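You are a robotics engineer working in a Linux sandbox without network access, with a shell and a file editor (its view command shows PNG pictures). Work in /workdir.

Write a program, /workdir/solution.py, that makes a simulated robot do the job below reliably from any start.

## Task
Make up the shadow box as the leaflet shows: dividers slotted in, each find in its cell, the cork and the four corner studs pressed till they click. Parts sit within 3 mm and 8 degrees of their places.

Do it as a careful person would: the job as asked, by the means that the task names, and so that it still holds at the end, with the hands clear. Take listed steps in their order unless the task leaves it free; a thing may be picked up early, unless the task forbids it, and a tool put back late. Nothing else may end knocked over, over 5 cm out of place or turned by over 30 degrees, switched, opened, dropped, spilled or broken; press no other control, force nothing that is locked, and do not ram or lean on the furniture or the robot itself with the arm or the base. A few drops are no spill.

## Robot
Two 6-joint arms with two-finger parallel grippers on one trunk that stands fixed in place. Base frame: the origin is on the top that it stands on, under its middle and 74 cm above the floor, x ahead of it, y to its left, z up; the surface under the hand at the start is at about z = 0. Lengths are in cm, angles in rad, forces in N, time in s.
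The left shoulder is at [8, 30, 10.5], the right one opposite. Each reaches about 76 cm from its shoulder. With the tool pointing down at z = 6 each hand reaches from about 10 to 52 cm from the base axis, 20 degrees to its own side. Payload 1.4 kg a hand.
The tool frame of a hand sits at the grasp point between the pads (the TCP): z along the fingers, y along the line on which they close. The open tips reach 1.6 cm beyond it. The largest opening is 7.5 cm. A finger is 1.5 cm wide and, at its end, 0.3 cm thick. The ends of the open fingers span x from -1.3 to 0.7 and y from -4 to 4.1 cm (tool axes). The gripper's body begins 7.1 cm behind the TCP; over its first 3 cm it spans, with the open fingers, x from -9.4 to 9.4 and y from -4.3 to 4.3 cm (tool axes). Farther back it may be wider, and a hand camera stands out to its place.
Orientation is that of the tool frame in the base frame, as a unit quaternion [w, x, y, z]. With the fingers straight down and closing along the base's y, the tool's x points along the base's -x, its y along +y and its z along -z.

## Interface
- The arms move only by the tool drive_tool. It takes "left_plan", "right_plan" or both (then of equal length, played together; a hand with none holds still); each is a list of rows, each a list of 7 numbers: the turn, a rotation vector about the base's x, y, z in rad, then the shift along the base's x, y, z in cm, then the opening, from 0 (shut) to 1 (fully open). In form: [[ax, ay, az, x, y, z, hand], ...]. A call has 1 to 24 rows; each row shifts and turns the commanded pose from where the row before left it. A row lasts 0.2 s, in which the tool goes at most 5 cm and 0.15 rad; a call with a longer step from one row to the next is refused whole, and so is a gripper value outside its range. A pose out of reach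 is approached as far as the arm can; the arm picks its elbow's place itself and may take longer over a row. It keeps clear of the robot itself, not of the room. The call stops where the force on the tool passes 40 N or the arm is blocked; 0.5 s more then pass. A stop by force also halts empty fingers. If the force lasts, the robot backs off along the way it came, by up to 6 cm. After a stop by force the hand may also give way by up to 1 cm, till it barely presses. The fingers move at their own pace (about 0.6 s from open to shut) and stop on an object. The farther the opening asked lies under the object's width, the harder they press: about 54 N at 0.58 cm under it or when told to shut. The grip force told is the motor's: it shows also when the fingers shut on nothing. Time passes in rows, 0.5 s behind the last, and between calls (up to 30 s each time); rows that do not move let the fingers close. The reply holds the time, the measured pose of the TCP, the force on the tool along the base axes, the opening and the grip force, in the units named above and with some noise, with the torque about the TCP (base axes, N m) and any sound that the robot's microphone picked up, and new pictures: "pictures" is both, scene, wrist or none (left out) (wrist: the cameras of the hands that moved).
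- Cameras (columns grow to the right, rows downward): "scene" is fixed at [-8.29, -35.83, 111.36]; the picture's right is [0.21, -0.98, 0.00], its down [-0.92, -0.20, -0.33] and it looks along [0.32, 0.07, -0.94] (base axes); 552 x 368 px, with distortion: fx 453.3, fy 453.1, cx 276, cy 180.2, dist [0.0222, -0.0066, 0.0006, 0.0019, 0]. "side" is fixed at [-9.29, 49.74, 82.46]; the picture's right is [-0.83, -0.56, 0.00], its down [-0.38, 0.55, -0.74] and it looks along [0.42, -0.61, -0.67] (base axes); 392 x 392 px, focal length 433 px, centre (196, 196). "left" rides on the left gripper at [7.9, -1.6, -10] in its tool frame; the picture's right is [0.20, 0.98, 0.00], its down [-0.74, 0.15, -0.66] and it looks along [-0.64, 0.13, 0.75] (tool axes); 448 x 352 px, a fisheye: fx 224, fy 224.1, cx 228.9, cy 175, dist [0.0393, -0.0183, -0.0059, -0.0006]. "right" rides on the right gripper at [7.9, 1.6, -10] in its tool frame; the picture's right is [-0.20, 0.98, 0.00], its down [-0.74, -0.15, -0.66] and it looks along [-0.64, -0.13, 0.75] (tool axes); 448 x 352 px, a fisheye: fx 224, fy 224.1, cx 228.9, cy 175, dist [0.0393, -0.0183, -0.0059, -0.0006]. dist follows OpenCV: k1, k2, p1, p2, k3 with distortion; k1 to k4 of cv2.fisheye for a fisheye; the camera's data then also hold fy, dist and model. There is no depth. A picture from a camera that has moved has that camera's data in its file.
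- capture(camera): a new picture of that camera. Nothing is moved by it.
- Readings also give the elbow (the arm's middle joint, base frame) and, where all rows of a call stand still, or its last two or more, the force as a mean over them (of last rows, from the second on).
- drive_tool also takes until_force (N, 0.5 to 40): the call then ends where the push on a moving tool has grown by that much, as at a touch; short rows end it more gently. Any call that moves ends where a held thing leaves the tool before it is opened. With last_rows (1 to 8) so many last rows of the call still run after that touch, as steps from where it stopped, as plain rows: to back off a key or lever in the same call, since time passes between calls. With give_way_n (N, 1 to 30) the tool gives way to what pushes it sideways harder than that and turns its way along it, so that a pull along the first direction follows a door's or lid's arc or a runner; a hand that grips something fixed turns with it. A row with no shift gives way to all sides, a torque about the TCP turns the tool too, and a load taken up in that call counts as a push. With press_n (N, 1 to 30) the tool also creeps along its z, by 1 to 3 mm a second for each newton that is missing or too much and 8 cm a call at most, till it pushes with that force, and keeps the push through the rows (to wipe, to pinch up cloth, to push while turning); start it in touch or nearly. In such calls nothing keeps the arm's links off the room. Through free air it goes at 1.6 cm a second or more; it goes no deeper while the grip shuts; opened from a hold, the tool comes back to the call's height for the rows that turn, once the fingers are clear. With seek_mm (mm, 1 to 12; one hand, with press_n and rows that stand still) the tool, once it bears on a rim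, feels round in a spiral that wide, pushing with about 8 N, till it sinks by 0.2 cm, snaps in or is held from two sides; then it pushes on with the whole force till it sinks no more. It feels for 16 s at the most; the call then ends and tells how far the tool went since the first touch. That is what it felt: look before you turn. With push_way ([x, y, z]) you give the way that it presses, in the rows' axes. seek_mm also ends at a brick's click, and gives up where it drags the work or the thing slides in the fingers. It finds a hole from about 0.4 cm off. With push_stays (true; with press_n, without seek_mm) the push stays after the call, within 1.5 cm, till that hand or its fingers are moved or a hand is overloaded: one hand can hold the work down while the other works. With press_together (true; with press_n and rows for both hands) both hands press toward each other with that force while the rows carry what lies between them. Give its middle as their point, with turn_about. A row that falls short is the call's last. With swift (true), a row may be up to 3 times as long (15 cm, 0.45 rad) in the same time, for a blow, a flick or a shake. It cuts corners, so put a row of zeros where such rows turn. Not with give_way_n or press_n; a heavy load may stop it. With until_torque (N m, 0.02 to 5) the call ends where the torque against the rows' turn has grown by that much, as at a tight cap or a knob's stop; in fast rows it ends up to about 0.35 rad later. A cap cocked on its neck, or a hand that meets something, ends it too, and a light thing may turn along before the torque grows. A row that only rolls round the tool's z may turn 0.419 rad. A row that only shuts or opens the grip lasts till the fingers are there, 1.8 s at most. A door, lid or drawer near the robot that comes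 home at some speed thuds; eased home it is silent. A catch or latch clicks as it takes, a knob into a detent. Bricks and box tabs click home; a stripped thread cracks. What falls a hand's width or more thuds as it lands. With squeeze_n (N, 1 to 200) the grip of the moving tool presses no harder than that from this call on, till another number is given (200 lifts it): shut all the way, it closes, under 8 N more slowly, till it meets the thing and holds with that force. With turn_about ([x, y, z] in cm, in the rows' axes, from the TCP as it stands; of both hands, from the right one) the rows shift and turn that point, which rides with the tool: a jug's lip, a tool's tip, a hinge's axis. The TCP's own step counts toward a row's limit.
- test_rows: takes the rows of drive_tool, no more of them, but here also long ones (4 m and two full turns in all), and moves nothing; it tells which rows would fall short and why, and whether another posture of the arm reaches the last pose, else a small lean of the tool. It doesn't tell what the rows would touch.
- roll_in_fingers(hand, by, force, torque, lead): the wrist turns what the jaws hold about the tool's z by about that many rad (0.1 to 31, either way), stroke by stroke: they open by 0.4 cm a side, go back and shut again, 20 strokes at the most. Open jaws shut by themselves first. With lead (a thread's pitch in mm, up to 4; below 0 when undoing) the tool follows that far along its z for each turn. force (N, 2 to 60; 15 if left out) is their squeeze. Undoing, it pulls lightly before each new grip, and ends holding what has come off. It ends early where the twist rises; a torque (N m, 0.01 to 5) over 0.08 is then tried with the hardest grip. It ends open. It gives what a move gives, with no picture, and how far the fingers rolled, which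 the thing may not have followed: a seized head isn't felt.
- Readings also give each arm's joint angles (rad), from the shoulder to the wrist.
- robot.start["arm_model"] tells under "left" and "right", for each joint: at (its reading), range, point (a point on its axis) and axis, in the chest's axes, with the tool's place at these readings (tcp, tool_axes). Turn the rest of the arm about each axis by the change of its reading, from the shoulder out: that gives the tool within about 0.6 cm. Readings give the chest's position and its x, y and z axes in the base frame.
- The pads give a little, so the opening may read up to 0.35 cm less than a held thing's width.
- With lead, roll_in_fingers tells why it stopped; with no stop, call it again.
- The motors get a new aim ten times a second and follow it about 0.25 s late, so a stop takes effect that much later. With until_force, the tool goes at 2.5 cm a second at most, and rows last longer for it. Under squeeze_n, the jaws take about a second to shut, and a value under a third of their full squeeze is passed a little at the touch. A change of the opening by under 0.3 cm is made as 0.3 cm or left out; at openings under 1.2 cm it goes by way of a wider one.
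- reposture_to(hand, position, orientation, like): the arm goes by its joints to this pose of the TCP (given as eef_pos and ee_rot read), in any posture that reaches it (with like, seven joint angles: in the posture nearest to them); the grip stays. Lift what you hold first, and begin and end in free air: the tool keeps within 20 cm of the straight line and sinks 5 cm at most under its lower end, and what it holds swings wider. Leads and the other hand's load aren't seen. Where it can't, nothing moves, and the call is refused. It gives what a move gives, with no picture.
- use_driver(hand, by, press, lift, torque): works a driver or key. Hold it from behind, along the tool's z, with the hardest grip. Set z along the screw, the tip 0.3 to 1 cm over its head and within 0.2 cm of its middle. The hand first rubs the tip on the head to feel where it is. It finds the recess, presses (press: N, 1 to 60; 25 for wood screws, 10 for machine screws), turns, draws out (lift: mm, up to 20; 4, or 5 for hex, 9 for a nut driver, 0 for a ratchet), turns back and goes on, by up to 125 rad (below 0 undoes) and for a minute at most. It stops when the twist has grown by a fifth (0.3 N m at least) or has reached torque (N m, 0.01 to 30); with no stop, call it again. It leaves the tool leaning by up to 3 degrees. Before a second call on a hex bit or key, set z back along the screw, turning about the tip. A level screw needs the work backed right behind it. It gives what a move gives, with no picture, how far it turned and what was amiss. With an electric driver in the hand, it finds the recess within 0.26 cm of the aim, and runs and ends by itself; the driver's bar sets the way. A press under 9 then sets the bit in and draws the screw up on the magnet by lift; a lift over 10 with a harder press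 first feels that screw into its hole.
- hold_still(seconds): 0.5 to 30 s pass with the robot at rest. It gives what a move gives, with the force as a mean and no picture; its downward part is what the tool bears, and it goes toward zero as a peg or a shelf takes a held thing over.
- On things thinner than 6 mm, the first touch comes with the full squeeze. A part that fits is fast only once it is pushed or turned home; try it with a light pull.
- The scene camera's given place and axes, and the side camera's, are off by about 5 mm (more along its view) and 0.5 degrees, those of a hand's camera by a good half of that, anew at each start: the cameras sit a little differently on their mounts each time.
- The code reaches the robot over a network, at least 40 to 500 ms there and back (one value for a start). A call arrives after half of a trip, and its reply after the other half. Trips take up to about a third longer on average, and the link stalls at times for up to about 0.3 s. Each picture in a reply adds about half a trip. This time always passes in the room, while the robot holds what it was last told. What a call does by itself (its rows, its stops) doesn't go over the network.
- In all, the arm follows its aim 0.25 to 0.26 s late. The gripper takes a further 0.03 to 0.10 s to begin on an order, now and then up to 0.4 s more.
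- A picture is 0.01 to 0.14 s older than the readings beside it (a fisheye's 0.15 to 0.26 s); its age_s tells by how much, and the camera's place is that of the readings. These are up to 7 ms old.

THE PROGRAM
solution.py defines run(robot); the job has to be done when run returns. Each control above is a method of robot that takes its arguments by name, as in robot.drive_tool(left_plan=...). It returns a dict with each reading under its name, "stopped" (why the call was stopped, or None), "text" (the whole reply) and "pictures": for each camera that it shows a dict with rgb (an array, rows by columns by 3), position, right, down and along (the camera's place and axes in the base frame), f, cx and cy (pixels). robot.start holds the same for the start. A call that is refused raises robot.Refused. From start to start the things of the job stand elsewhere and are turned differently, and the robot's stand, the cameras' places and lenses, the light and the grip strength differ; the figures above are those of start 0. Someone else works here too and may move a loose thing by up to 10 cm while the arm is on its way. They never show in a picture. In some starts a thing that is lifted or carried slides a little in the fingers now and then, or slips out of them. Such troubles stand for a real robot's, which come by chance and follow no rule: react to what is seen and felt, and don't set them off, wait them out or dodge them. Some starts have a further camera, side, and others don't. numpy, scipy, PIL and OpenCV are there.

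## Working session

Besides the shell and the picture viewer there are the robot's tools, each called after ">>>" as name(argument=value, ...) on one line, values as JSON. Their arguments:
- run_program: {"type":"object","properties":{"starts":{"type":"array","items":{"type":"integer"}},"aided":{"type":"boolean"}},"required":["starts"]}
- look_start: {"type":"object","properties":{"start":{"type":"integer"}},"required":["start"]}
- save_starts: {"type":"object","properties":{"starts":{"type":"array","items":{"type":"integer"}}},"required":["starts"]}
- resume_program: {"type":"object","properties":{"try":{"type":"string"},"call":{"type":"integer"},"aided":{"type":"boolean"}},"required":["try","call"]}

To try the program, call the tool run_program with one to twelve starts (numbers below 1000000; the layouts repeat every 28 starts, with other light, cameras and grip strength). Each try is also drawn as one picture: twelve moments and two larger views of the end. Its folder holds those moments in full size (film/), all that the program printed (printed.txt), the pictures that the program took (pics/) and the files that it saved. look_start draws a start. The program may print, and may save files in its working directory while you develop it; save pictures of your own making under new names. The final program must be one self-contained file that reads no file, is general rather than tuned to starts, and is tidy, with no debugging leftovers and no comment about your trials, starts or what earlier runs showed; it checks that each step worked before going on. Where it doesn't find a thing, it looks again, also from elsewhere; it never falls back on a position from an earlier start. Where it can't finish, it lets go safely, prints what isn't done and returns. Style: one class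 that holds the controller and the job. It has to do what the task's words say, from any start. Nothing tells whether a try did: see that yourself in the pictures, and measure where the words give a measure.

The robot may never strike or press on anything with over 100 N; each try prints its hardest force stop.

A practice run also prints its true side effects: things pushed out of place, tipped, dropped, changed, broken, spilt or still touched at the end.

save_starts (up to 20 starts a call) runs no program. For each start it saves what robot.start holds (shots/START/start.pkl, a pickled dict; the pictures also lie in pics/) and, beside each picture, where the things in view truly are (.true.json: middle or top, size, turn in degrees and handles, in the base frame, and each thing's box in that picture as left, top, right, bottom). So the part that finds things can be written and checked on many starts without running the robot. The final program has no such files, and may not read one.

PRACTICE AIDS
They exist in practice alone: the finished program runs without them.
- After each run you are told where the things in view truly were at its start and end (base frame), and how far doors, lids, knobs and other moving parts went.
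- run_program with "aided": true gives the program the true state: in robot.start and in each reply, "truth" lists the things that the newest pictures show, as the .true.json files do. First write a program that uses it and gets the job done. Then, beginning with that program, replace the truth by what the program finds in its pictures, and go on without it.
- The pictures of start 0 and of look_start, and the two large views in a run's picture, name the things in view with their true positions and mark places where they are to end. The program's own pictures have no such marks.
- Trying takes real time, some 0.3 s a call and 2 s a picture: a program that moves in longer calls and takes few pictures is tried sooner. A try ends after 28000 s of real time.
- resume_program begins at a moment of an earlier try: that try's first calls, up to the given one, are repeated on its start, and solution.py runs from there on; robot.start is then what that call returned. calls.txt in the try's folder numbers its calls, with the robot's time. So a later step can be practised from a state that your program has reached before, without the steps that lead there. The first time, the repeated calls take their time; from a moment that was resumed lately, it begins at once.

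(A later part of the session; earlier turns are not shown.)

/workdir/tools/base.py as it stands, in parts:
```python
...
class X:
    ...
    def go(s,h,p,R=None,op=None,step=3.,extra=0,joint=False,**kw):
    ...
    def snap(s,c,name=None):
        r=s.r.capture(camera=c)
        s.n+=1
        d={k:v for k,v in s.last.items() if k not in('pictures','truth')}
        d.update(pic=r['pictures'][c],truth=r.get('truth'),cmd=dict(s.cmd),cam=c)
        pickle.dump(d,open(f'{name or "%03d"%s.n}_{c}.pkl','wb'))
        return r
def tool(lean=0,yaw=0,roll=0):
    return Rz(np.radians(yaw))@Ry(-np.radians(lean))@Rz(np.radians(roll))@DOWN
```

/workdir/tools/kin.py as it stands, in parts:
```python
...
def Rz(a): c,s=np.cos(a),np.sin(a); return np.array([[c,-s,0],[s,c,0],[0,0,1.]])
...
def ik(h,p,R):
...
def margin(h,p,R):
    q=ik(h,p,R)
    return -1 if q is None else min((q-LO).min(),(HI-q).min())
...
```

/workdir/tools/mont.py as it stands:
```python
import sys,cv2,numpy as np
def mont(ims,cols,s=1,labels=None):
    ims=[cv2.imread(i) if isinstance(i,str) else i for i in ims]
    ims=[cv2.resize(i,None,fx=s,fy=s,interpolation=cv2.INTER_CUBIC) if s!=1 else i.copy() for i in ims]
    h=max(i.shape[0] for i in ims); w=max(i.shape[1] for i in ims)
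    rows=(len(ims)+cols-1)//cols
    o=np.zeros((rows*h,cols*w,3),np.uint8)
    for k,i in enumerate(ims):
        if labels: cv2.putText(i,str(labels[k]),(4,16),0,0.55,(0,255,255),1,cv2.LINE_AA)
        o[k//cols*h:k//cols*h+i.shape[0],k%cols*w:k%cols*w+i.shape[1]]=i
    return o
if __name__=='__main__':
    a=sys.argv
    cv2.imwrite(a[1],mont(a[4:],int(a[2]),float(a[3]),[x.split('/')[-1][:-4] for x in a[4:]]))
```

View /workdir/v/a.png

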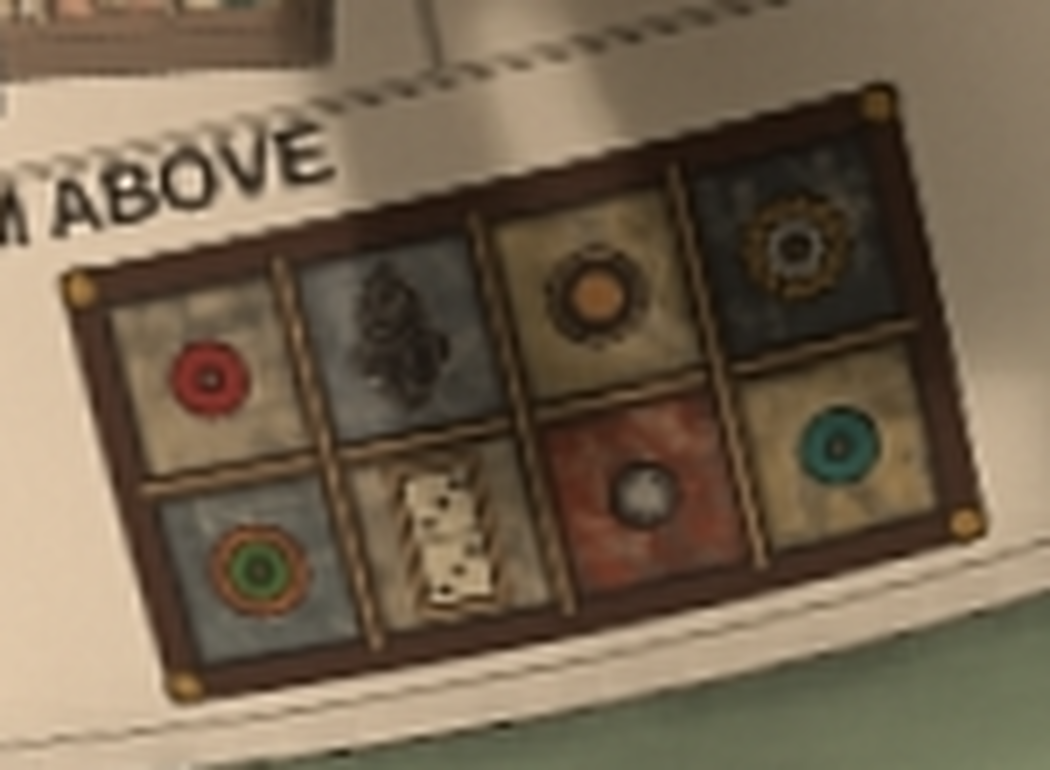

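View /workdir/v/b.png

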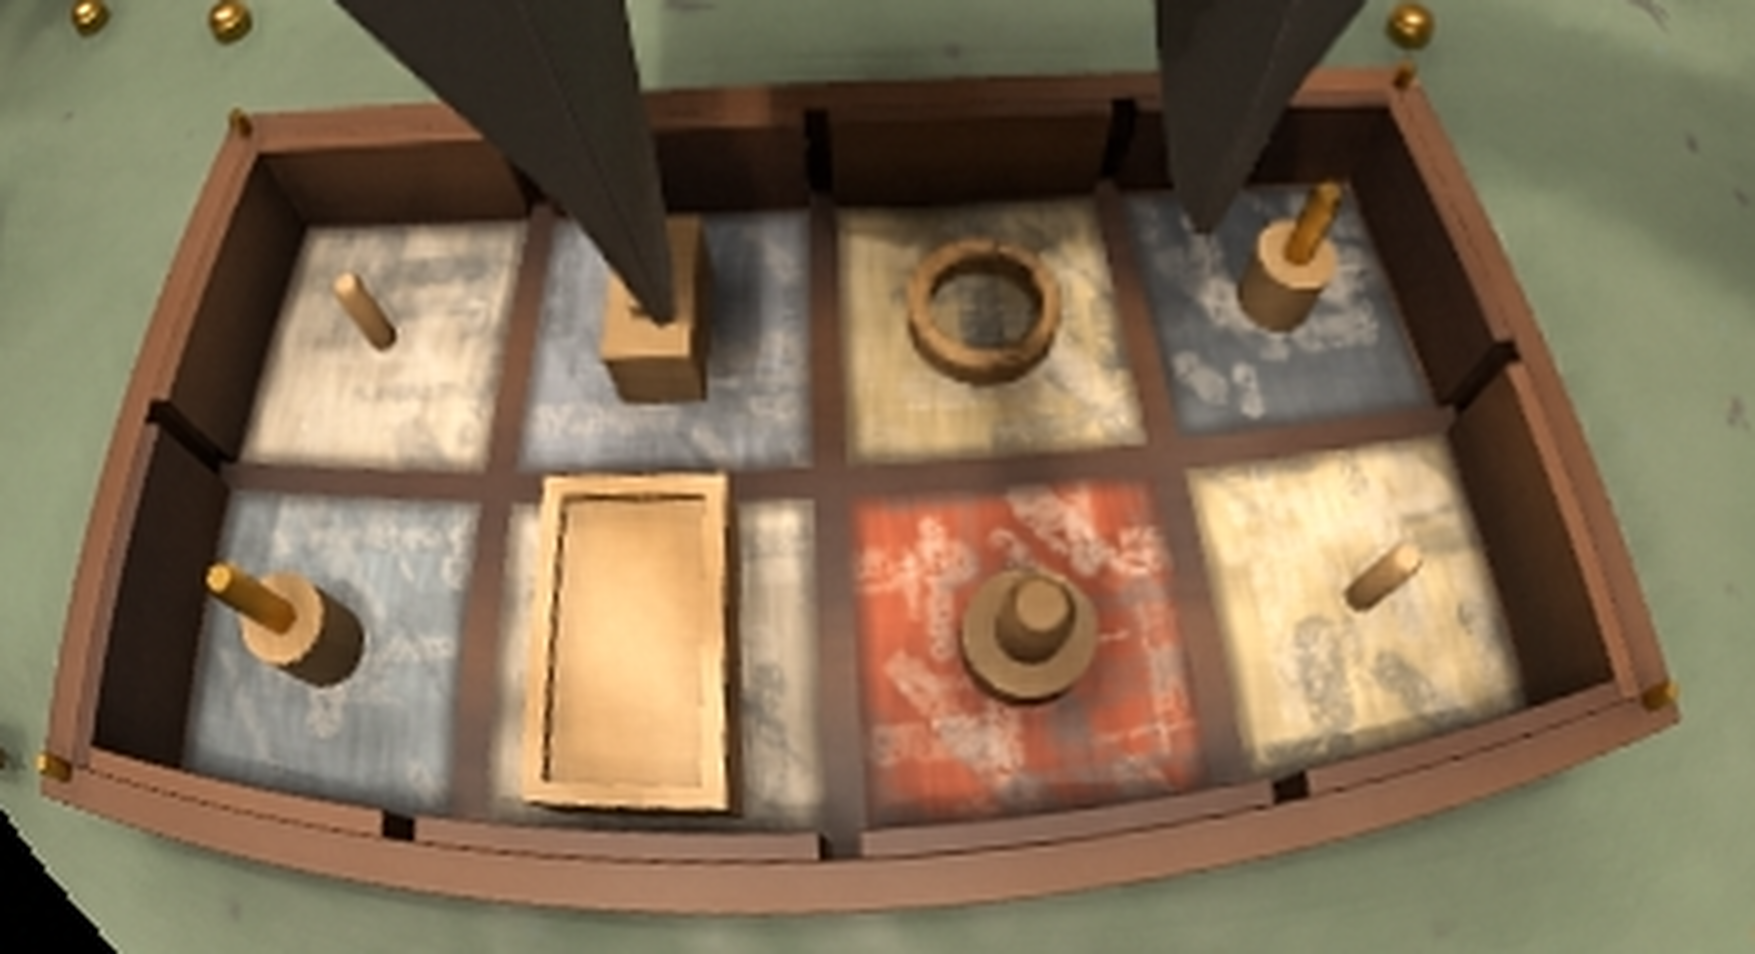

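```bash
cd /workdir; cat > tools/cam.py <<'E'
import numpy as np, cv2, pickle
class Cam:
    def __init__(s,p):
        s.p=np.array(p['position'],float); R=np.array([p['right'],p['down'],p['along']],float).T
        u,_,v=np.linalg.svd(R); s.R=u@v
        s.f=np.array([p['f'],p.get('fy',p['f'])]); s.c=np.array([p['cx'],p['cy']])
        s.k=np.array(p.get('dist',[0]*5),float); s.fish=p.get('model')=='fisheye'; s.rgb=p.get('rgb')
    def pc(s,X):
        if s.fish:
            r=np.hypot(X[...,0],X[...,1])+1e-12; t=np.arctan2(r,X[...,2]); t2=t*t; k=s.k
            return X[...,:2]*(t*(1+t2*(k[0]+t2*(k[1]+t2*(k[2]+t2*k[3]))))/r)[...,None]*s.f+s.c
        x,y=X[...,0]/X[...,2],X[...,1]/X[...,2]; r=x*x+y*y; k=s.k; g=1+r*(k[0]+r*(k[1]+r*k[4]))
        return np.stack([x*g+2*k[2]*x*y+k[3]*(r+2*x*x),y*g+k[2]*(r+2*y*y)+2*k[3]*x*y],-1)*s.f+s.c
    def proj(s,P): return s.pc((np.asarray(P,float)-s.p)@s.R)
    def rc(s,uv):
        m=(np.asarray(uv,float)-s.c)/s.f;k=s.k
        if s.fish:
            d=np.hypot(m[...,0],m[...,1])+1e-12;t=d.copy()
            for _ in range(8): t2=t*t; t=d/(1+t2*(k[0]+t2*(k[1]+t2*(k[2]+t2*k[3]))))
            return np.concatenate([m*(np.sin(t)/d)[...,None],np.cos(t)[...,None]],-1)
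        x=m.copy()
        for _ in range(6): x=x+m-(s.pc(np.concatenate([x,np.ones_like(x[...,:1])],-1))-s.c)/s.f
        v=np.concatenate([x,np.ones_like(x[...,:1])],-1); return v/np.linalg.norm(v,axis=-1,keepdims=True)
    def ray(s,uv): return s.rc(uv)@s.R.T
    def hit(s,uv,z=0):
        r=s.ray(uv); return s.p+r*((z-s.p[2])/r[...,2])[...,None]
def load(f):
    d=pickle.load(open(f,'rb')); c=Cam(d['pic']); c.d=d; return c
def tri(cs,uvs):
    A=np.zeros((3,3));b=np.zeros(3)
    for c,uv in zip(cs,uvs):
        r=c.ray(np.array(uv,float)); M=np.eye(3)-np.outer(r,r); A+=M;b+=M@c.p
    return np.linalg.solve(A,b)
E
python3 - <<'E'
import sys; sys.path.insert(0,'tools')
from cam import *
import json,pickle
np.set_printoptions(precision=2,suppress=True)
d=pickle.load(open('shots/11/start.pkl','rb'))
c=Cam(d['pictures']['scene']); print(c.hit([208,84]),c.hit([342,91]))
c1=load('runs/006_start11/001_right.pkl');c2=load('runs/006_start11/002_right.pkl')
f=lambda x,y,ox=0,oy=0:[447-(x-ox)/1.4,351-(y-oy)/1.4]
print('mask pic',tri([c1,c2],[f(303,338),f(1113,243,627)]),'corner',tri([c1,c2],[f(483,375),f(1233,268,627)]),tri([c1,c2],[f(55,428),f(808,404,627)]))
c3=load('runs/006_start11/004_right.pkl');c4=load('runs/006_start11/006_right.pkl')
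print('top',tri([c3,c4],[f(495,583,0,493),f(1738,716,1254,493)]),tri([c3,c4],[f(95,770,0,493),f(1316,885,1254,493)]))
print([ (t['name'],t['centre'],t['size']) for t in c1.d['truth']])
E
```

```text
[50.28 20.02  0.  ] [ 49.11 -22.38   0.  ]
mask pic [52.97 -8.26  6.55] corner [ 49.03 -20.03  -0.1 ] [54.03 22.66  1.61]
top [ 64.1  -22.27  26.72] [69.03 20.45 29.18]
[('shadow box', [27.0, -0.9, 2.1], [25.8, 14.4, 4.1]), ('red spool', [29.3, -45.9, 1.4], [2.4, 2.3, 2.8]), ('teal spool', [16.1, -21.4, 1.4], [2.4, 2.3, 2.8]), ('tiny bottle', [40.6, -30.3, 1.6], [2.0, 2.0, 3.1]), ('large cog', [24.5, -29.1, 0.4], [3.4, 3.4, 0.8]), ('small cog', [13.4, -7.4, 0.4], [2.3, 2.3, 0.8]), ('large disc bead', [45.2, 2.1, 0.4], [3.0, 3.0, 0.8]), ('small disc bead', [18.9, -44.5, 0.4], [2.1, 2.1, 0.8]), ('domino', [5.4, -7.1, 0.5], [2.2, 4.4, 0.9]), ('resin mask', [31.9, -37.1, 0.5], [3.1, 4.6, 0.9]), ('thimble', [16.5, -36.9, 1.1], [1.8, 1.7, 2.2]), ('long divider', [21.5, 28.3, 1.8], [24.3, 0.4, 2.6]), ('short divider', [26.0, 28.3, 1.8], [12.9, 0.4, 2.6]), ('short divider', [30.5, 28.3, 1.8], [12.9, 0.4, 2.6]), ('short divider', [35.0, 28.3, 1.8], [12.9, 0.4, 2.6]), ('cork', [16.8, -28.3, 0.7], [1.6, 1.6, 1.4])]
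```

```bash
cd /workdir; cat >> tools/base.py <<'E'
def cam_in_tool(h): return np.array([7.9,1.6 if h=='right' else -1.6,-10.])
def view(x,h,target,rel,lean=0,yaw=0,name=None,safe=9.,**k):
    """target at rel (tool frame)"""
    R=tool(lean,yaw); p=np.array(target,float)-R@np.array(rel,float)
    if margin(h,p,R)<0.03: print('skip',name,p,ik(h,p,R)); return
    p0,R0=x.cmd[h]
    if np.linalg.norm((p-p0)[:2])>3 or np.abs(R-R0).max()>.3:
        if p0[2]<safe and margin(h,[*p0[:2],safe],R0)>0.02: x.go(h,[*p0[:2],safe],R0)
        if p[2]<safe and margin(h,[*p[:2],safe],R)>0.02: x.go(h,[*p[:2],safe],R,joint=True,step=4)
    x.go(h,p,R,joint=True,extra=2,step=4,**k); x.snap(h,name and '%03d_%s'%(x.n+1,name))
E
cat > solution.py <<'E'
import sys; sys.path.insert(0,'/workdir/tools')
from base import *
def run(robot):
    t0=time.time()
    x=X(robot)
    T={t['name']:np.array(t['centre']) for t in robot.start['truth']}
    h='right'
    x.go(h,[35,-30,12],tool(0))
    for n,yaws in (('tiny bottle',(0,-70)),('resin mask',(0,-70,70)),('red spool',(-30,40)),('small disc bead',(-50,10)),('thimble',(-30,40)),('large cog',(0,60)),('cork',(0,60)),('teal spool',(40,)),('small cog',(70,20)),('domino',(90,40))):
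        c=T[n].copy(); top=2*c[2]; c[2]=0
        for i,y in enumerate(yaws):
            view(x,h,c,[2.5,0,2.3] if i!=1 else [2,0,1.6],lean=(0,25,0)[i],yaw=y,name=n.replace(' ','')) if top<1.5 else view(x,h,c,[2.5,0,3] if i!=1 else [2,0,2.5],lean=(0,25)[i],yaw=y,name=n.replace(' ',''))
    view(x,h,[37.4,-17.8,0],[2,0,2.3],0,-30,'stud')
    view(x,h,[37.4,-17.8,0],[1.5,0,2],25,-30,'stud')
    for tg,l,y in (([27,-7,3.5],0,0),([27,-7,3.5],0,90),([27,-7,3.5],-15,45),([27,-1,3.5],10,90),([30,-1,3.5],20,30),([24,-4,3.5],25,100),([27,-10,3.5],20,-45),([27,-7,3.5],0,130),([30,-10,3.5],0,-60)):
        view(x,h,tg,[2,0,3],l,y,'box')
    x.go(h,[40,-12,12],tool(10,0),joint=True)
    view(x,h,[53,-9,6.5],[6,0,2],30,0,'leaf')
    view(x,h,[53,-9,6.5],[5,0,1.5],45,0,'leaf')
    view(x,h,[54,-6,8],[5,0,1.5],50,10,'leaf')
    x.go(h,[33,-25,14],tool(10,0),joint=True)
    h='left'
    for tg,l,y in (([27,6,3.5],0,0),([27,6,3.5],0,-90),([27,6,3.5],-15,-45),([27,1,3.5],10,-90),([30,1,3.5],20,-30),([24,4,3.5],25,-100),([27,10,3.5],20,45),([27,6,3.5],0,-130),([30,8,3.5],0,60)):
        view(x,h,tg,[2,0,3],l,y,'box')
    for tg,l,y in (([22,28,3],0,0),([22,28,3],30,0),([22,22,3],25,0),([22,34,3],25,0),([26,28,3],25,0),([35,28,3],20,0),([28,28,3],0,-90),([28,28,3],20,90),([24,28,3],0,60)):
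        view(x,h,tg,[2,0,3],l,y,'rack')
    # hands look at each other
    x.go('left',[30,9,14],tool(0,-90),joint=True,op=0.3)
    view(x,'right',[30,9,15],[7,0,6],70,90,'grip')
    x.go('left',[30,9,14],tool(0,0),joint=True,op=0.3); x.snap('right','g1')
    x.go('left',[30,9,14],tool(0,0),joint=True,op=0.0,extra=3); x.snap('right','g2'); x.snap('left','g2')
    x.go('left',[30,9,14],tool(0,-45),joint=True,op=0.3,extra=3); x.snap('right','g3'); x.snap('left','g3')
    print('real',time.time()-t0)
E
python3 - <<'E'
import sys; sys.path.insert(0,'tools')
from base import *
R=tool(70,90); print(np.array([30,9,15])-R@[7,0,6], np.array([30,9,15])-R@[7,0,6]+R@[7.9,1.6,-10],ik('right',np.array([30,9,15])-R@[7,0,6],R))
for l in (30,45,50):
  R=tool(l,0);p=np.array([53,-9,6.5])-R@([6,0,2] if l==30 else [5,0,1.5]); n=np.array([-.866,0,.5])
  print([((p+R@np.array(v)-[50,0,0])@n).round(1) for v in ([0,0,1.6],[-9.4,0,-7],[7.9,0,-10])],p,margin('right',p,R))
E
```

```text
[30.    5.76 23.63] [28.4  -6.34 19.63] [ 0.73 -0.05  1.86  0.26  0.8  -0.36]
[np.float64(-2.0), np.float64(0.7), np.float64(12.0)] [57.2  -9.   11.23] 0.23488969640150348
[np.float64(-0.7), np.float64(5.1), np.float64(12.5)] [55.47 -9.   11.1 ] 0.9917519518944746
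[np.float64(-0.3), np.float64(6.5), np.float64(12.5)] [55.06 -9.   11.29] 1.154889416738384
```

```bash
cd /workdir; python3 - <<'E'
import sys; sys.path.insert(0,'tools')
from base import *
print(ik('left',[38,0,20],tool(80,-60)), ik('right',[34,-4,27],tool(80,30)))
R=tool(85,10);p=np.array([53.5,-9,6.5])-R@[7,0,0.8]; print(p,ik('right',p,R))
s=open('solution.py').read()
a=s.index("    view(x,h,[53,-9,6.5],[6"); b=s.index("    x.go(h,[33,-25,14]")
s=s[:a]+"""    x.go(h,[45,-12,16],tool(50,10),joint=True)
    view(x,h,[53.5,-9,6.5],[5,0,3],60,10,'leaf')
    view(x,h,[53.5,-9,6.5],[7,0,1.2],82,10,'leaf')
    x.go(h,[45,-12,18],tool(50,10),joint=True)
"""+s[b:]
a=s.index("    x.go('left',[30,9,14],tool(0,-90)"); b=s.index("    print('real'")
s=s[:a]+"""    x.go('left',[35,15,20],tool(50,-40),joint=True,op=0.3)
    x.go('left',[38,0,20],tool(80,-60),joint=True,op=0.3)
    x.go('right',[33,-18,27],tool(70,30),joint=True)
    x.go('right',[34,-4.5,27],tool(80,30),joint=True,extra=2); x.snap('right','g1')
    x.go('left',[38,0,20],op=0,extra=4); x.snap('right','g2'); x.snap('left','g2')
    x.go('left',[38,0,20],op=0.3,extra=4); x.snap('left','g3')
    x.go('left',[38,0,20],op=0.6,extra=4); x.snap('left','g4')
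    x.go('left',[38,0,20],op=1,extra=4); x.snap('left','g5')
    x.go('right',[33,-12,27],tool(80,30),joint=True,extra=2)
    R=tool(80,-60)
    x.go('left',[38,-3,18],R@Rz(-1.4),op=0.3,extra=4); x.snap('right','g6')
    x.go('left',[38,-3,18],R@Rz(-0.7),op=0.3,extra=4); x.snap('right','g7')
"""+s[b:]
open('solution.py','w').write(s)
print(ik('left',[38,-3,18],tool(80,-60)@Rz(-1.4)),(tool(80,-60)@Rz(-1.4))[:,0])
E
```

```text
[ 0.6  -0.15  2.28 -0.37  1.13 -0.08] [ 0.9  -0.44  2.2  -0.01  1.94  0.07]
[53.32 -9.03 13.54] [ 0.52  0.28  2.21 -0.83  1.92  0.03]
[ 0.55  0.07  2.31 -0.62  1.08  1.3 ] [-0.87 -0.47 -0.17]
```

>>> run_program(starts=[11], aided=true)

```text
start 11: the program ran to its end; ended at 320 s after 216 calls; force stops 0; side effects: none; picture: runs/007_start11/film.png
truly, at the start (base frame, cm): shadow box middle [27.0, -0.9, 2.1], turned -94.0 degrees; red spool middle [29.3, -45.9, 1.4], turned -128.0 degrees; teal spool middle [16.1, -21.4, 1.4], turned 142.0 degrees; tiny bottle middle [40.6, -30.3, 1.6], turned 152.0 degrees; large cog middle [24.5, -29.1, 0.4], turned -19.0 degrees; small cog middle [13.4, -7.4, 0.4], turned -55.0 degrees; large disc bead middle [45.2, 2.1, 0.4], turned -117.0 degrees; small disc bead middle [18.9, -44.5, 0.4], turned 126.0 degrees; domino middle [5.4, -7.1, 0.5], turned 117.0 degrees; resin mask middle [31.9, -37.1, 0.5], turned -49.0 degrees; thimble middle [16.5, -36.9, 1.1], turned -19.0 degrees; long divider middle [21.5, 28.3, 1.8], turned -90.0 degrees; short divider middle [26.0, 28.3, 1.8], turned -90.0 degrees; short divider middle [30.5, 28.3, 1.8], turned -90.0 degrees; short divider middle [35.0, 28.3, 1.8], turned -90.0 degrees; cork middle [16.8, -28.3, 0.7], turned 85.0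 degrees
truly, at the end (base frame, cm): shadow box middle [27.0, -0.9, 2.1], turned -94.0 degrees; red spool middle [29.3, -45.9, 1.4], turned -128.0 degrees; teal spool middle [16.1, -21.4, 1.4], turned 142.0 degrees; tiny bottle middle [40.6, -30.3, 1.6], turned 152.0 degrees; large cog middle [24.5, -29.1, 0.4], turned -19.0 degrees; small cog middle [13.4, -7.4, 0.4], turned -55.0 degrees; large disc bead middle [45.2, 2.1, 0.4], turned -117.0 degrees; small disc bead middle [18.9, -44.5, 0.4], turned 126.0 degrees; domino middle [5.4, -7.1, 0.5], turned 117.0 degrees; resin mask middle [31.9, -37.1, 0.5], turned -49.0 degrees; thimble middle [16.5, -36.9, 1.1], turned -19.0 degrees; long divider middle [21.5, 28.3, 1.8], turned -90.0 degrees; short divider middle [26.0, 28.3, 1.8], turned -90.0 degrees; short divider middle [30.5, 28.3, 1.8], turned -90.0 degrees; short divider middle [35.0, 28.3, 1.8], turned -90.0 degrees; corner stud middle [37.4, -17.8, 0.5], turned -103.0 degrees
 6.11 0.  ] F [-0.5, -0.6, 1.5] op 7.51 0.1 
l t 267.2 cmd [26.54 28.    9.  ] err [ 0.05 -0.08  2.24] [ 0.05  6.13 -0.22] F [-0.7, 1.1, -1.8] op 7.51 0.0 
l t 268.6 cmd [35.85 28.    9.  ] err [ 0.04 -0.02  2.33] [ 0.25  5.86 -0.07] F [-2.5, -0.6, -2.0] op 7.51 0.0 
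l t 270.0 cmd [35.85 28.    6.5 ] err [0.27 0.01 2.56] [ 0.36  5.64 -0.05] F [0.3, -0.7, 0.7] op 7.51 0.1 
l t 271.5 cmd [35.85 28.    9.  ] err [0.19 0.02 1.87] [ 0.36  6.33 -0.05] F [-1.7, -2.0, -0.7] op 7.51 0.2 
l t 274.8 cmd [28. 26.  9.] err [ 0.3  -0.05  2.47] [ 5.76 -0.24  0.16] F [2.4, 0.0, 1.7] op 7.51 0.1 
l t 276.2 cmd [28. 26.  6.] err [ 0.26 -0.08  2.65] [ 5.68 -0.49 -0.16] F [0.8, 0.4, 0.6] op 7.51 0.0 
l t 277.6 cmd [28. 26.  9.] err [-0.03 -0.07  2.15] [ 6.    0.16 -0.16] F [1.0, -0.3, -1.4] op 7.51 0.2 
l t 283.2 cmd [28.   28.85  9.  ] err [ 0.01 -0.07  2.46] [-6.19  0.56 -0.39] F [1.5, 0.6, 1.2] op 7.51 0.1 
l t 284.6 cmd [28.   28.85  6.5 ] err [ 0.03 -0.09  2.6 ] [-6.19  0.03 -0.16] F [0.4, 0.4, 0.9] op 7.51 0.0 
l t 286.2 cmd [28.   28.85  9.  ] err [ 0.01 -0.06  2.22] [-6.19  0.48  0.08] F [-1.1, 0.0, -1.9] op 7.51 0.1 
l t 288.0 cmd [25.   29.73  9.  ] err [ 0.15 -0.04  2.53] [-4.71  3.11 -0.3 ] F [-0.6, -1.8, -1.5] op 7.51 0.0 
l t 289.4 cmd [25.   29.73  6.  ] err [0.1  0.02 2.74] [-4.96  3.09 -0.3 ] F [0.3, 0.2, 0.5] op 7.51 0.0 
l t 293.5 cmd [35. 15. 20.] err [-0.06  0.12  2.06] [4.38 5.38 0.37] F [1.2, 0.0, 1.5] op 2.28 0.0 
l t 295.6 cmd [38.  0. 20.] err [0.25 0.28 2.81] [5.61 2.68 0.89] F [0.5, 0.4, 0.7] op 2.28 0.0 
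r t 298.2 cmd [ 33. -18.  27.] err [-13.86   4.37   9.5 ] [-24.78 -26.95  18.21] F [0.6, 0.5, 2.6] op 7.51 0.0 
r t 300.4 cmd [34.  -4.5 27. ] err [-13.7    4.44   9.47] [-27.29 -28.34  11.82] F [1.8, -0.1, 0.9] op 7.51 0.1 
l t 302.8 cmd [38.  0. 20.] err [0.13 0.22 2.47] [5.3  2.69 0.47] F [-0.9, 0.2, -0.3] op 0.0 44.2 
l t 305.7 cmd [38.  0. 20.] err [0.11 0.2  2.48] [5.36 2.65 0.39] F [-0.4, -0.4, -0.8] op 2.21 0.0 
l t 308.1 cmd [38.  0. 20.] err [0.08 0.16 2.48] [5.36 2.65 0.39] F [0.0, -0.1, 0.2] op 4.49 0.0 
l t 310.6 cmd [38.  0. 20.] err [0.08 0.15 2.48] [5.36 2.65 0.39] F [-0.4, 1.6, -0.2] op 7.51 0.1 
r t 312.9 cmd [ 33. -12.  27.] err [-13.74   4.7    9.5 ] [-26.97 -28.41  11.82] F [0.5, 1.7, 0.3] op 7.51 0.0 
l t 316.5 cmd [38. -3. 18.] err [ 0.16 -0.01  2.71] [ 0.76  0.96 -6.06] F [-0.3, 0.3, 0.1] op 2.21 0.1 
l t 319.6 cmd [38. -3. 18.] err [0.1  0.13 2.1 ] [ 4.01  3.22 -3.54] F [0.4, 0.3, -0.2] op 2.21 0.0 
real 389.8638334274292
```

```bash
cd /workdir; grep -n -v -E "op [0-9.]+ [0-9.]+ $" runs/007_start11/printed.txt | cut -c1-330; ls runs/007_start11/*.pkl | xargs -n1 basename | tr '\n' ' '; python3 - <<'E'
import sys,glob; sys.path.insert(0,'tools')
from mont import *
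from cam import *
f=sorted(glob.glob('runs/007_start11/0*.pkl'))
ims=[];lab=[]
for x in f:
    c=load(x); n=x.split('/')[-1][:-10]
    if any(k in n for k in('box','rack','leaf')): continue
    im=c.rgb[::-1,::-1,::-1]
    ims.append(im[150:330,130:310]); lab.append(n)
cv2.imwrite('v/a.png',mont(ims,6,1.7,lab))
E
```

```text
30:r t 61.9 cmd [ 18.67 -38.15   3.  ] err [ 0.22 -0.08  2.88] [ 0.07 -0.61  0.2 ] F [-0.3, -0.7, 0.6] op 7.51 0.1  right hand out of reach, approached as far as the arm can: row 2 (row 2: the arm would meet the robot's body; short by 2.8 cm and 0.0 rad)
33:r t 67.6 cmd [ 17.08 -36.41   3.11] err [ 0.17 -0.21  5.11] [-0.31  0.19 -0.04] F [1.0, -0.3, 1.1] op 7.51 0.1  right hand out of reach, approached as far as the arm can: row 2 (row 2: the arm would meet the robot's body; short by 2.4 cm and 0.0 rad)
45:r t 91.3 cmd [ 17.37 -27.32   2.3 ] err [ 0.46 -0.3   6.03] [-0.24 -0.07 -0.08] F [-0.1, 0.5, 2.2] op 7.51 0.1  right hand out of reach, approached as far as the arm can: row 2 (row 2: the arm would meet the robot's body; short by 0.8 cm and 0.0 rad)
57:r t 112.9 cmd [ 5.4 -4.6  2.3] err [0.31 0.08 9.68] [ 0.49 -0.32 -0.32] F [0.5, 0.6, 1.0] op 7.51 0.0  right hand out of reach, approached as far as the arm can: row 1 (row 1: the arm would meet the robot's body; short by 0.4 cm and 0.0 rad)
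58:r t 114.8 cmd [ 5.4 -4.6  9. ] err [0.48 0.05 8.68] [ 0.16 -0.32 -0.16] F [-0.4, -2.2, -1.8] op 7.51 0.1  right hand out of reach, approached as far as the arm can: row 3 (row 3: joint 4 at its end (1 is at the shoulder); short by 0.8 cm and 0.0 rad)
62:r t 123.1 cmd [ 39.13 -18.8    9.  ] err [-7.2   8.27  9.3 ] [-2.93 -6.49 18.25] F [-0.1, 0.7, 0.6] op 7.51 0.1  right hand out of reach, approached as far as the arm can: row 8 (row 8: joint 4 at its end (1 is at the shoulder); short by 2.2 cm and 0.07 rad)
68:r t 133.5 cmd [29. -7.  9.] err [-6.13  6.87  9.2 ] [-0.46 -9.66 14.37] F [-1.0, -2.6, -2.3] op 7.51 0.1  right hand out of reach, approached as far as the arm can: row 5 (row 5: joint 4 at its end (1 is at the shoulder); short by 1.6 cm and 0.07 rad)
74:r t 144.2 cmd [28.92 -5.08  5.88] err [-7.6   7.   11.21] [20.23 -6.81 44.64] F [-0.3, -1.8, -0.3] op 7.51 0.0  right hand out of reach, approached as far as the arm can: row 3 (row 3: joint 4 at its end (1 is at the shoulder); short by 0.5 cm and 0.14 rad)
84:r t 164.7 cmd [ 27.6 -10.6   9. ] err [-10.3    8.42  11.  ] [-19.82  -1.76  77.81] F [0.7, 2.4, 1.3] op 7.51 0.2  right hand out of reach, approached as far as the arm can: row 15 (row 15: joint 4 at its end (1 is at the shoulder); short by 0.4 cm and 0.105 rad)
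87:r t 171.1 cmd [25.71 -5.47  9.  ] err [-11.79   3.35  11.28] [8.73 5.68 0.11] F [-0.9, -1.0, 0.5] op 7.51 0.0  right hand out of reach, approached as far as the arm can: row 13 (row 13: joint 4 at its end (1 is at the shoulder); short by 0.2 cm and 0.122 rad)
90:r t 179.1 cmd [ 31.   -11.73   9.  ] err [-14.4    4.29   9.58] [-5.92 -9.56 39.27] F [0.9, 2.4, 1.0] op 7.51 0.1  right hand out of reach, approached as far as the arm can: row 21 (row 21: joint 4 at its end (1 is at the shoulder); short by 0.3 cm and 0.052 rad)
97:r t 194.2 cmd [ 33. -25.  14.] err [-13.85   4.35   9.1 ] [ -2.33 -10.89  40.03] F [-0.2, 0.8, 1.3] op 7.51 0.0  right hand out of reach, approached as far as the arm can: row 7 (row 7: joint 4 at its end (1 is at the shoulder); short by 0.5 cm and 0.017 rad)
103:skip box [28.92  4.08  5.88] [0.83 0.75 1.14 1.51 1.56 0.05]
126:l t 251.8 cmd [22.23 28.    9.  ] err [0.26 0.07 0.24] [ 0.03  6.35 -0.11] F [0.4, 0.7, 0.6] op 7.51 0.1  left hand out of reach, approached as far as the arm can: row 4 (row 4: the arm would meet the robot's body; short by 0.2 cm and 0.105 rad)
127:l t 252.8 cmd [22.23 28.    6.6 ] err [0.26 0.07 2.64] [ 0.03  6.35 -0.11] F [1.0, 0.8, 1.3] op 7.51 0.1  left hand out of reach, approached as far as the arm can: row 1 (row 1: the arm would meet the robot's body; short by 2.3 cm and 0.0 rad)
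160:real 389.8638334274292
001_tinybottle_right.pkl 002_tinybottle_right.pkl 003_resinmask_right.pkl 004_resinmask_right.pkl 005_resinmask_right.pkl 006_redspool_right.pkl 007_redspool_right.pkl 008_smalldiscbead_right.pkl 009_smalldiscbead_right.pkl 010_thimble_right.pkl 011_thimble_right.pkl 012_largecog_right.pkl 013_largecog_right.pkl 014_cork_right.pkl 015_cork_right.pkl 016_tealspool_right.pkl 017_smallcog_right.pkl 018_smallcog_right.pkl 019_domino_right.pkl 020_domino_right.pkl 021_stud_right.pkl 022_stud_right.pkl 023_box_right.pkl 024_box_right.pkl 025_box_right.pkl 026_box_right.pkl 027_box_right.pkl 028_box_right.pkl 029_box_right.pkl 030_box_right.pkl 031_box_right.pkl 032_leaf_right.pkl 033_leaf_right.pkl 034_box_left.pkl 035_box_left.pkl 036_box_left.pkl 037_box_left.pkl 038_box_left.pkl 039_box_left.pkl 040_box_left.pkl 041_box_left.pkl 042_rack_left.pkl 043_rack_left.pkl 044_rack_left.pkl 045_rack_left.pkl 046_rack_left.pkl 047_rack_left.pkl 048_rack_left.pkl 049_rack_left.pkl 050_rack_left.pkl g1_right.pkl g2_left.pkl g2_right.pkl g3_left.pkl g4_left.pkl g5_left.pkl g6_right.pkl g7_right.pkl 
```

View /workdir/v/a.png

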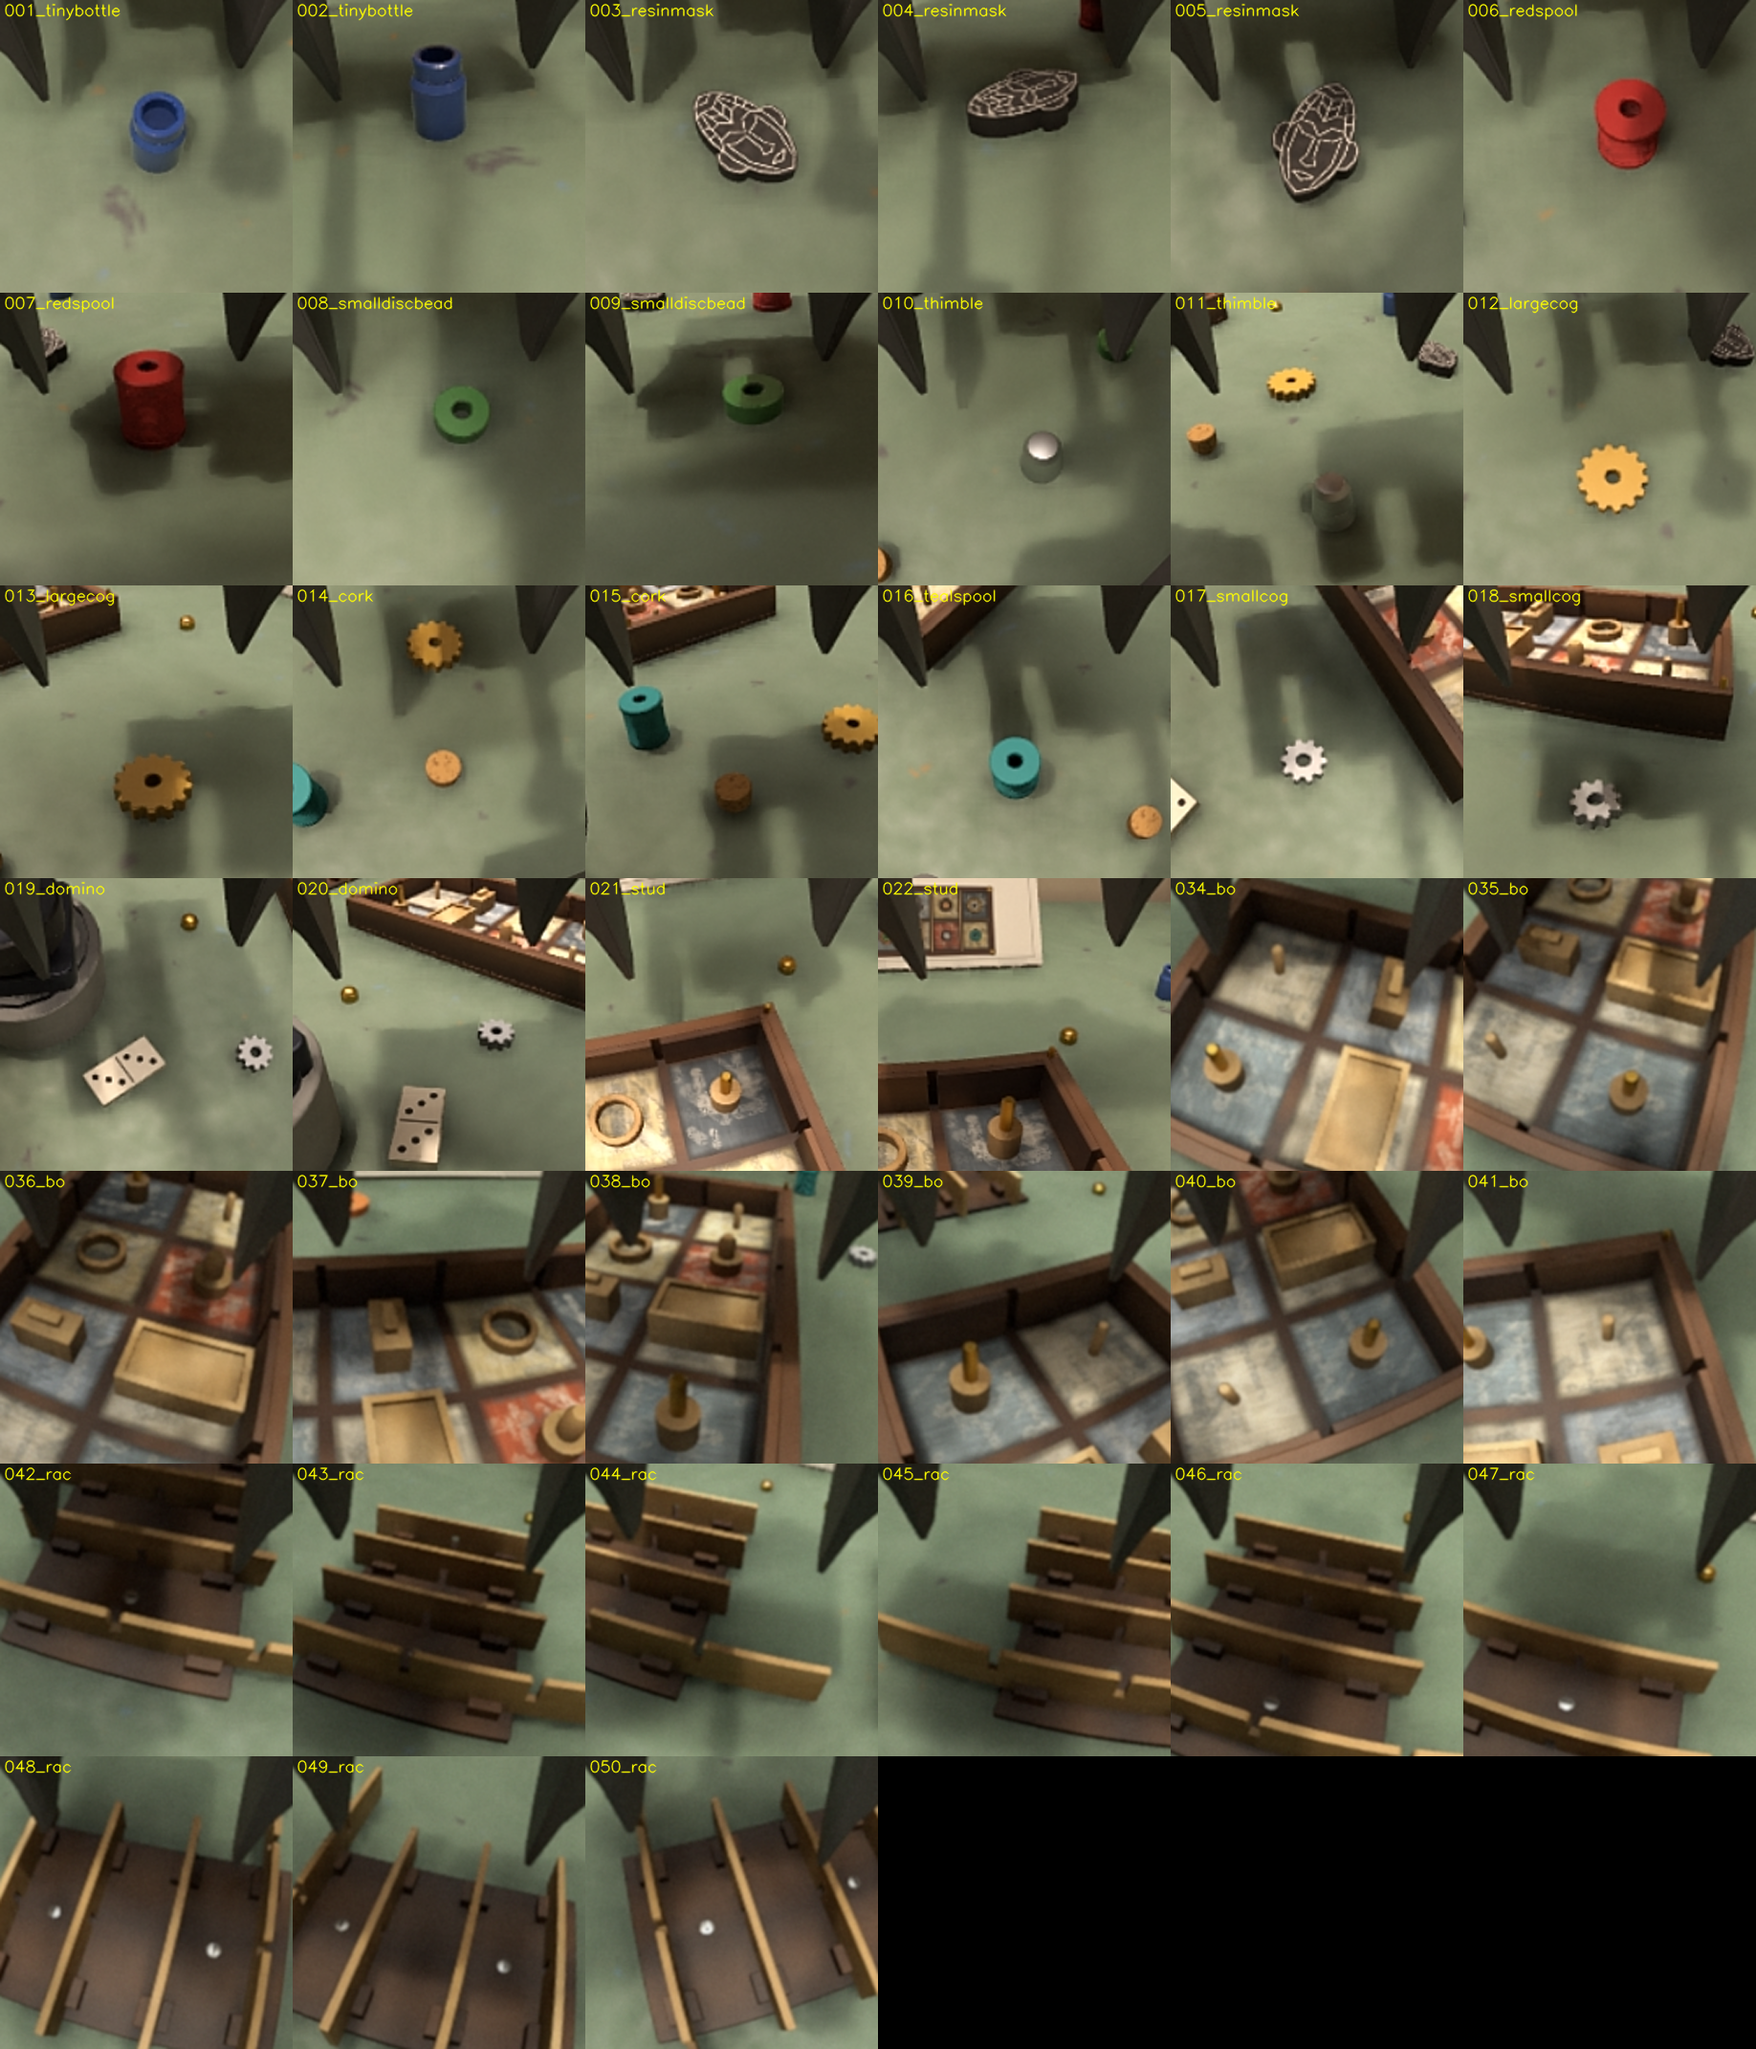

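```bash
cd /workdir; python3 - <<'E'
import sys,glob; sys.path.insert(0,'tools')
from mont import *
from cam import *
f=['g2_left','g3_left','g4_left','g2_right','g6_right','033_leaf_right']
cv2.imwrite('v/a.png',mont([load(f'runs/007_start11/{x}.pkl').rgb[::-1,::-1,::-1].copy() for x in f],3,1.1,f))
E
```

```text
(no output)
```

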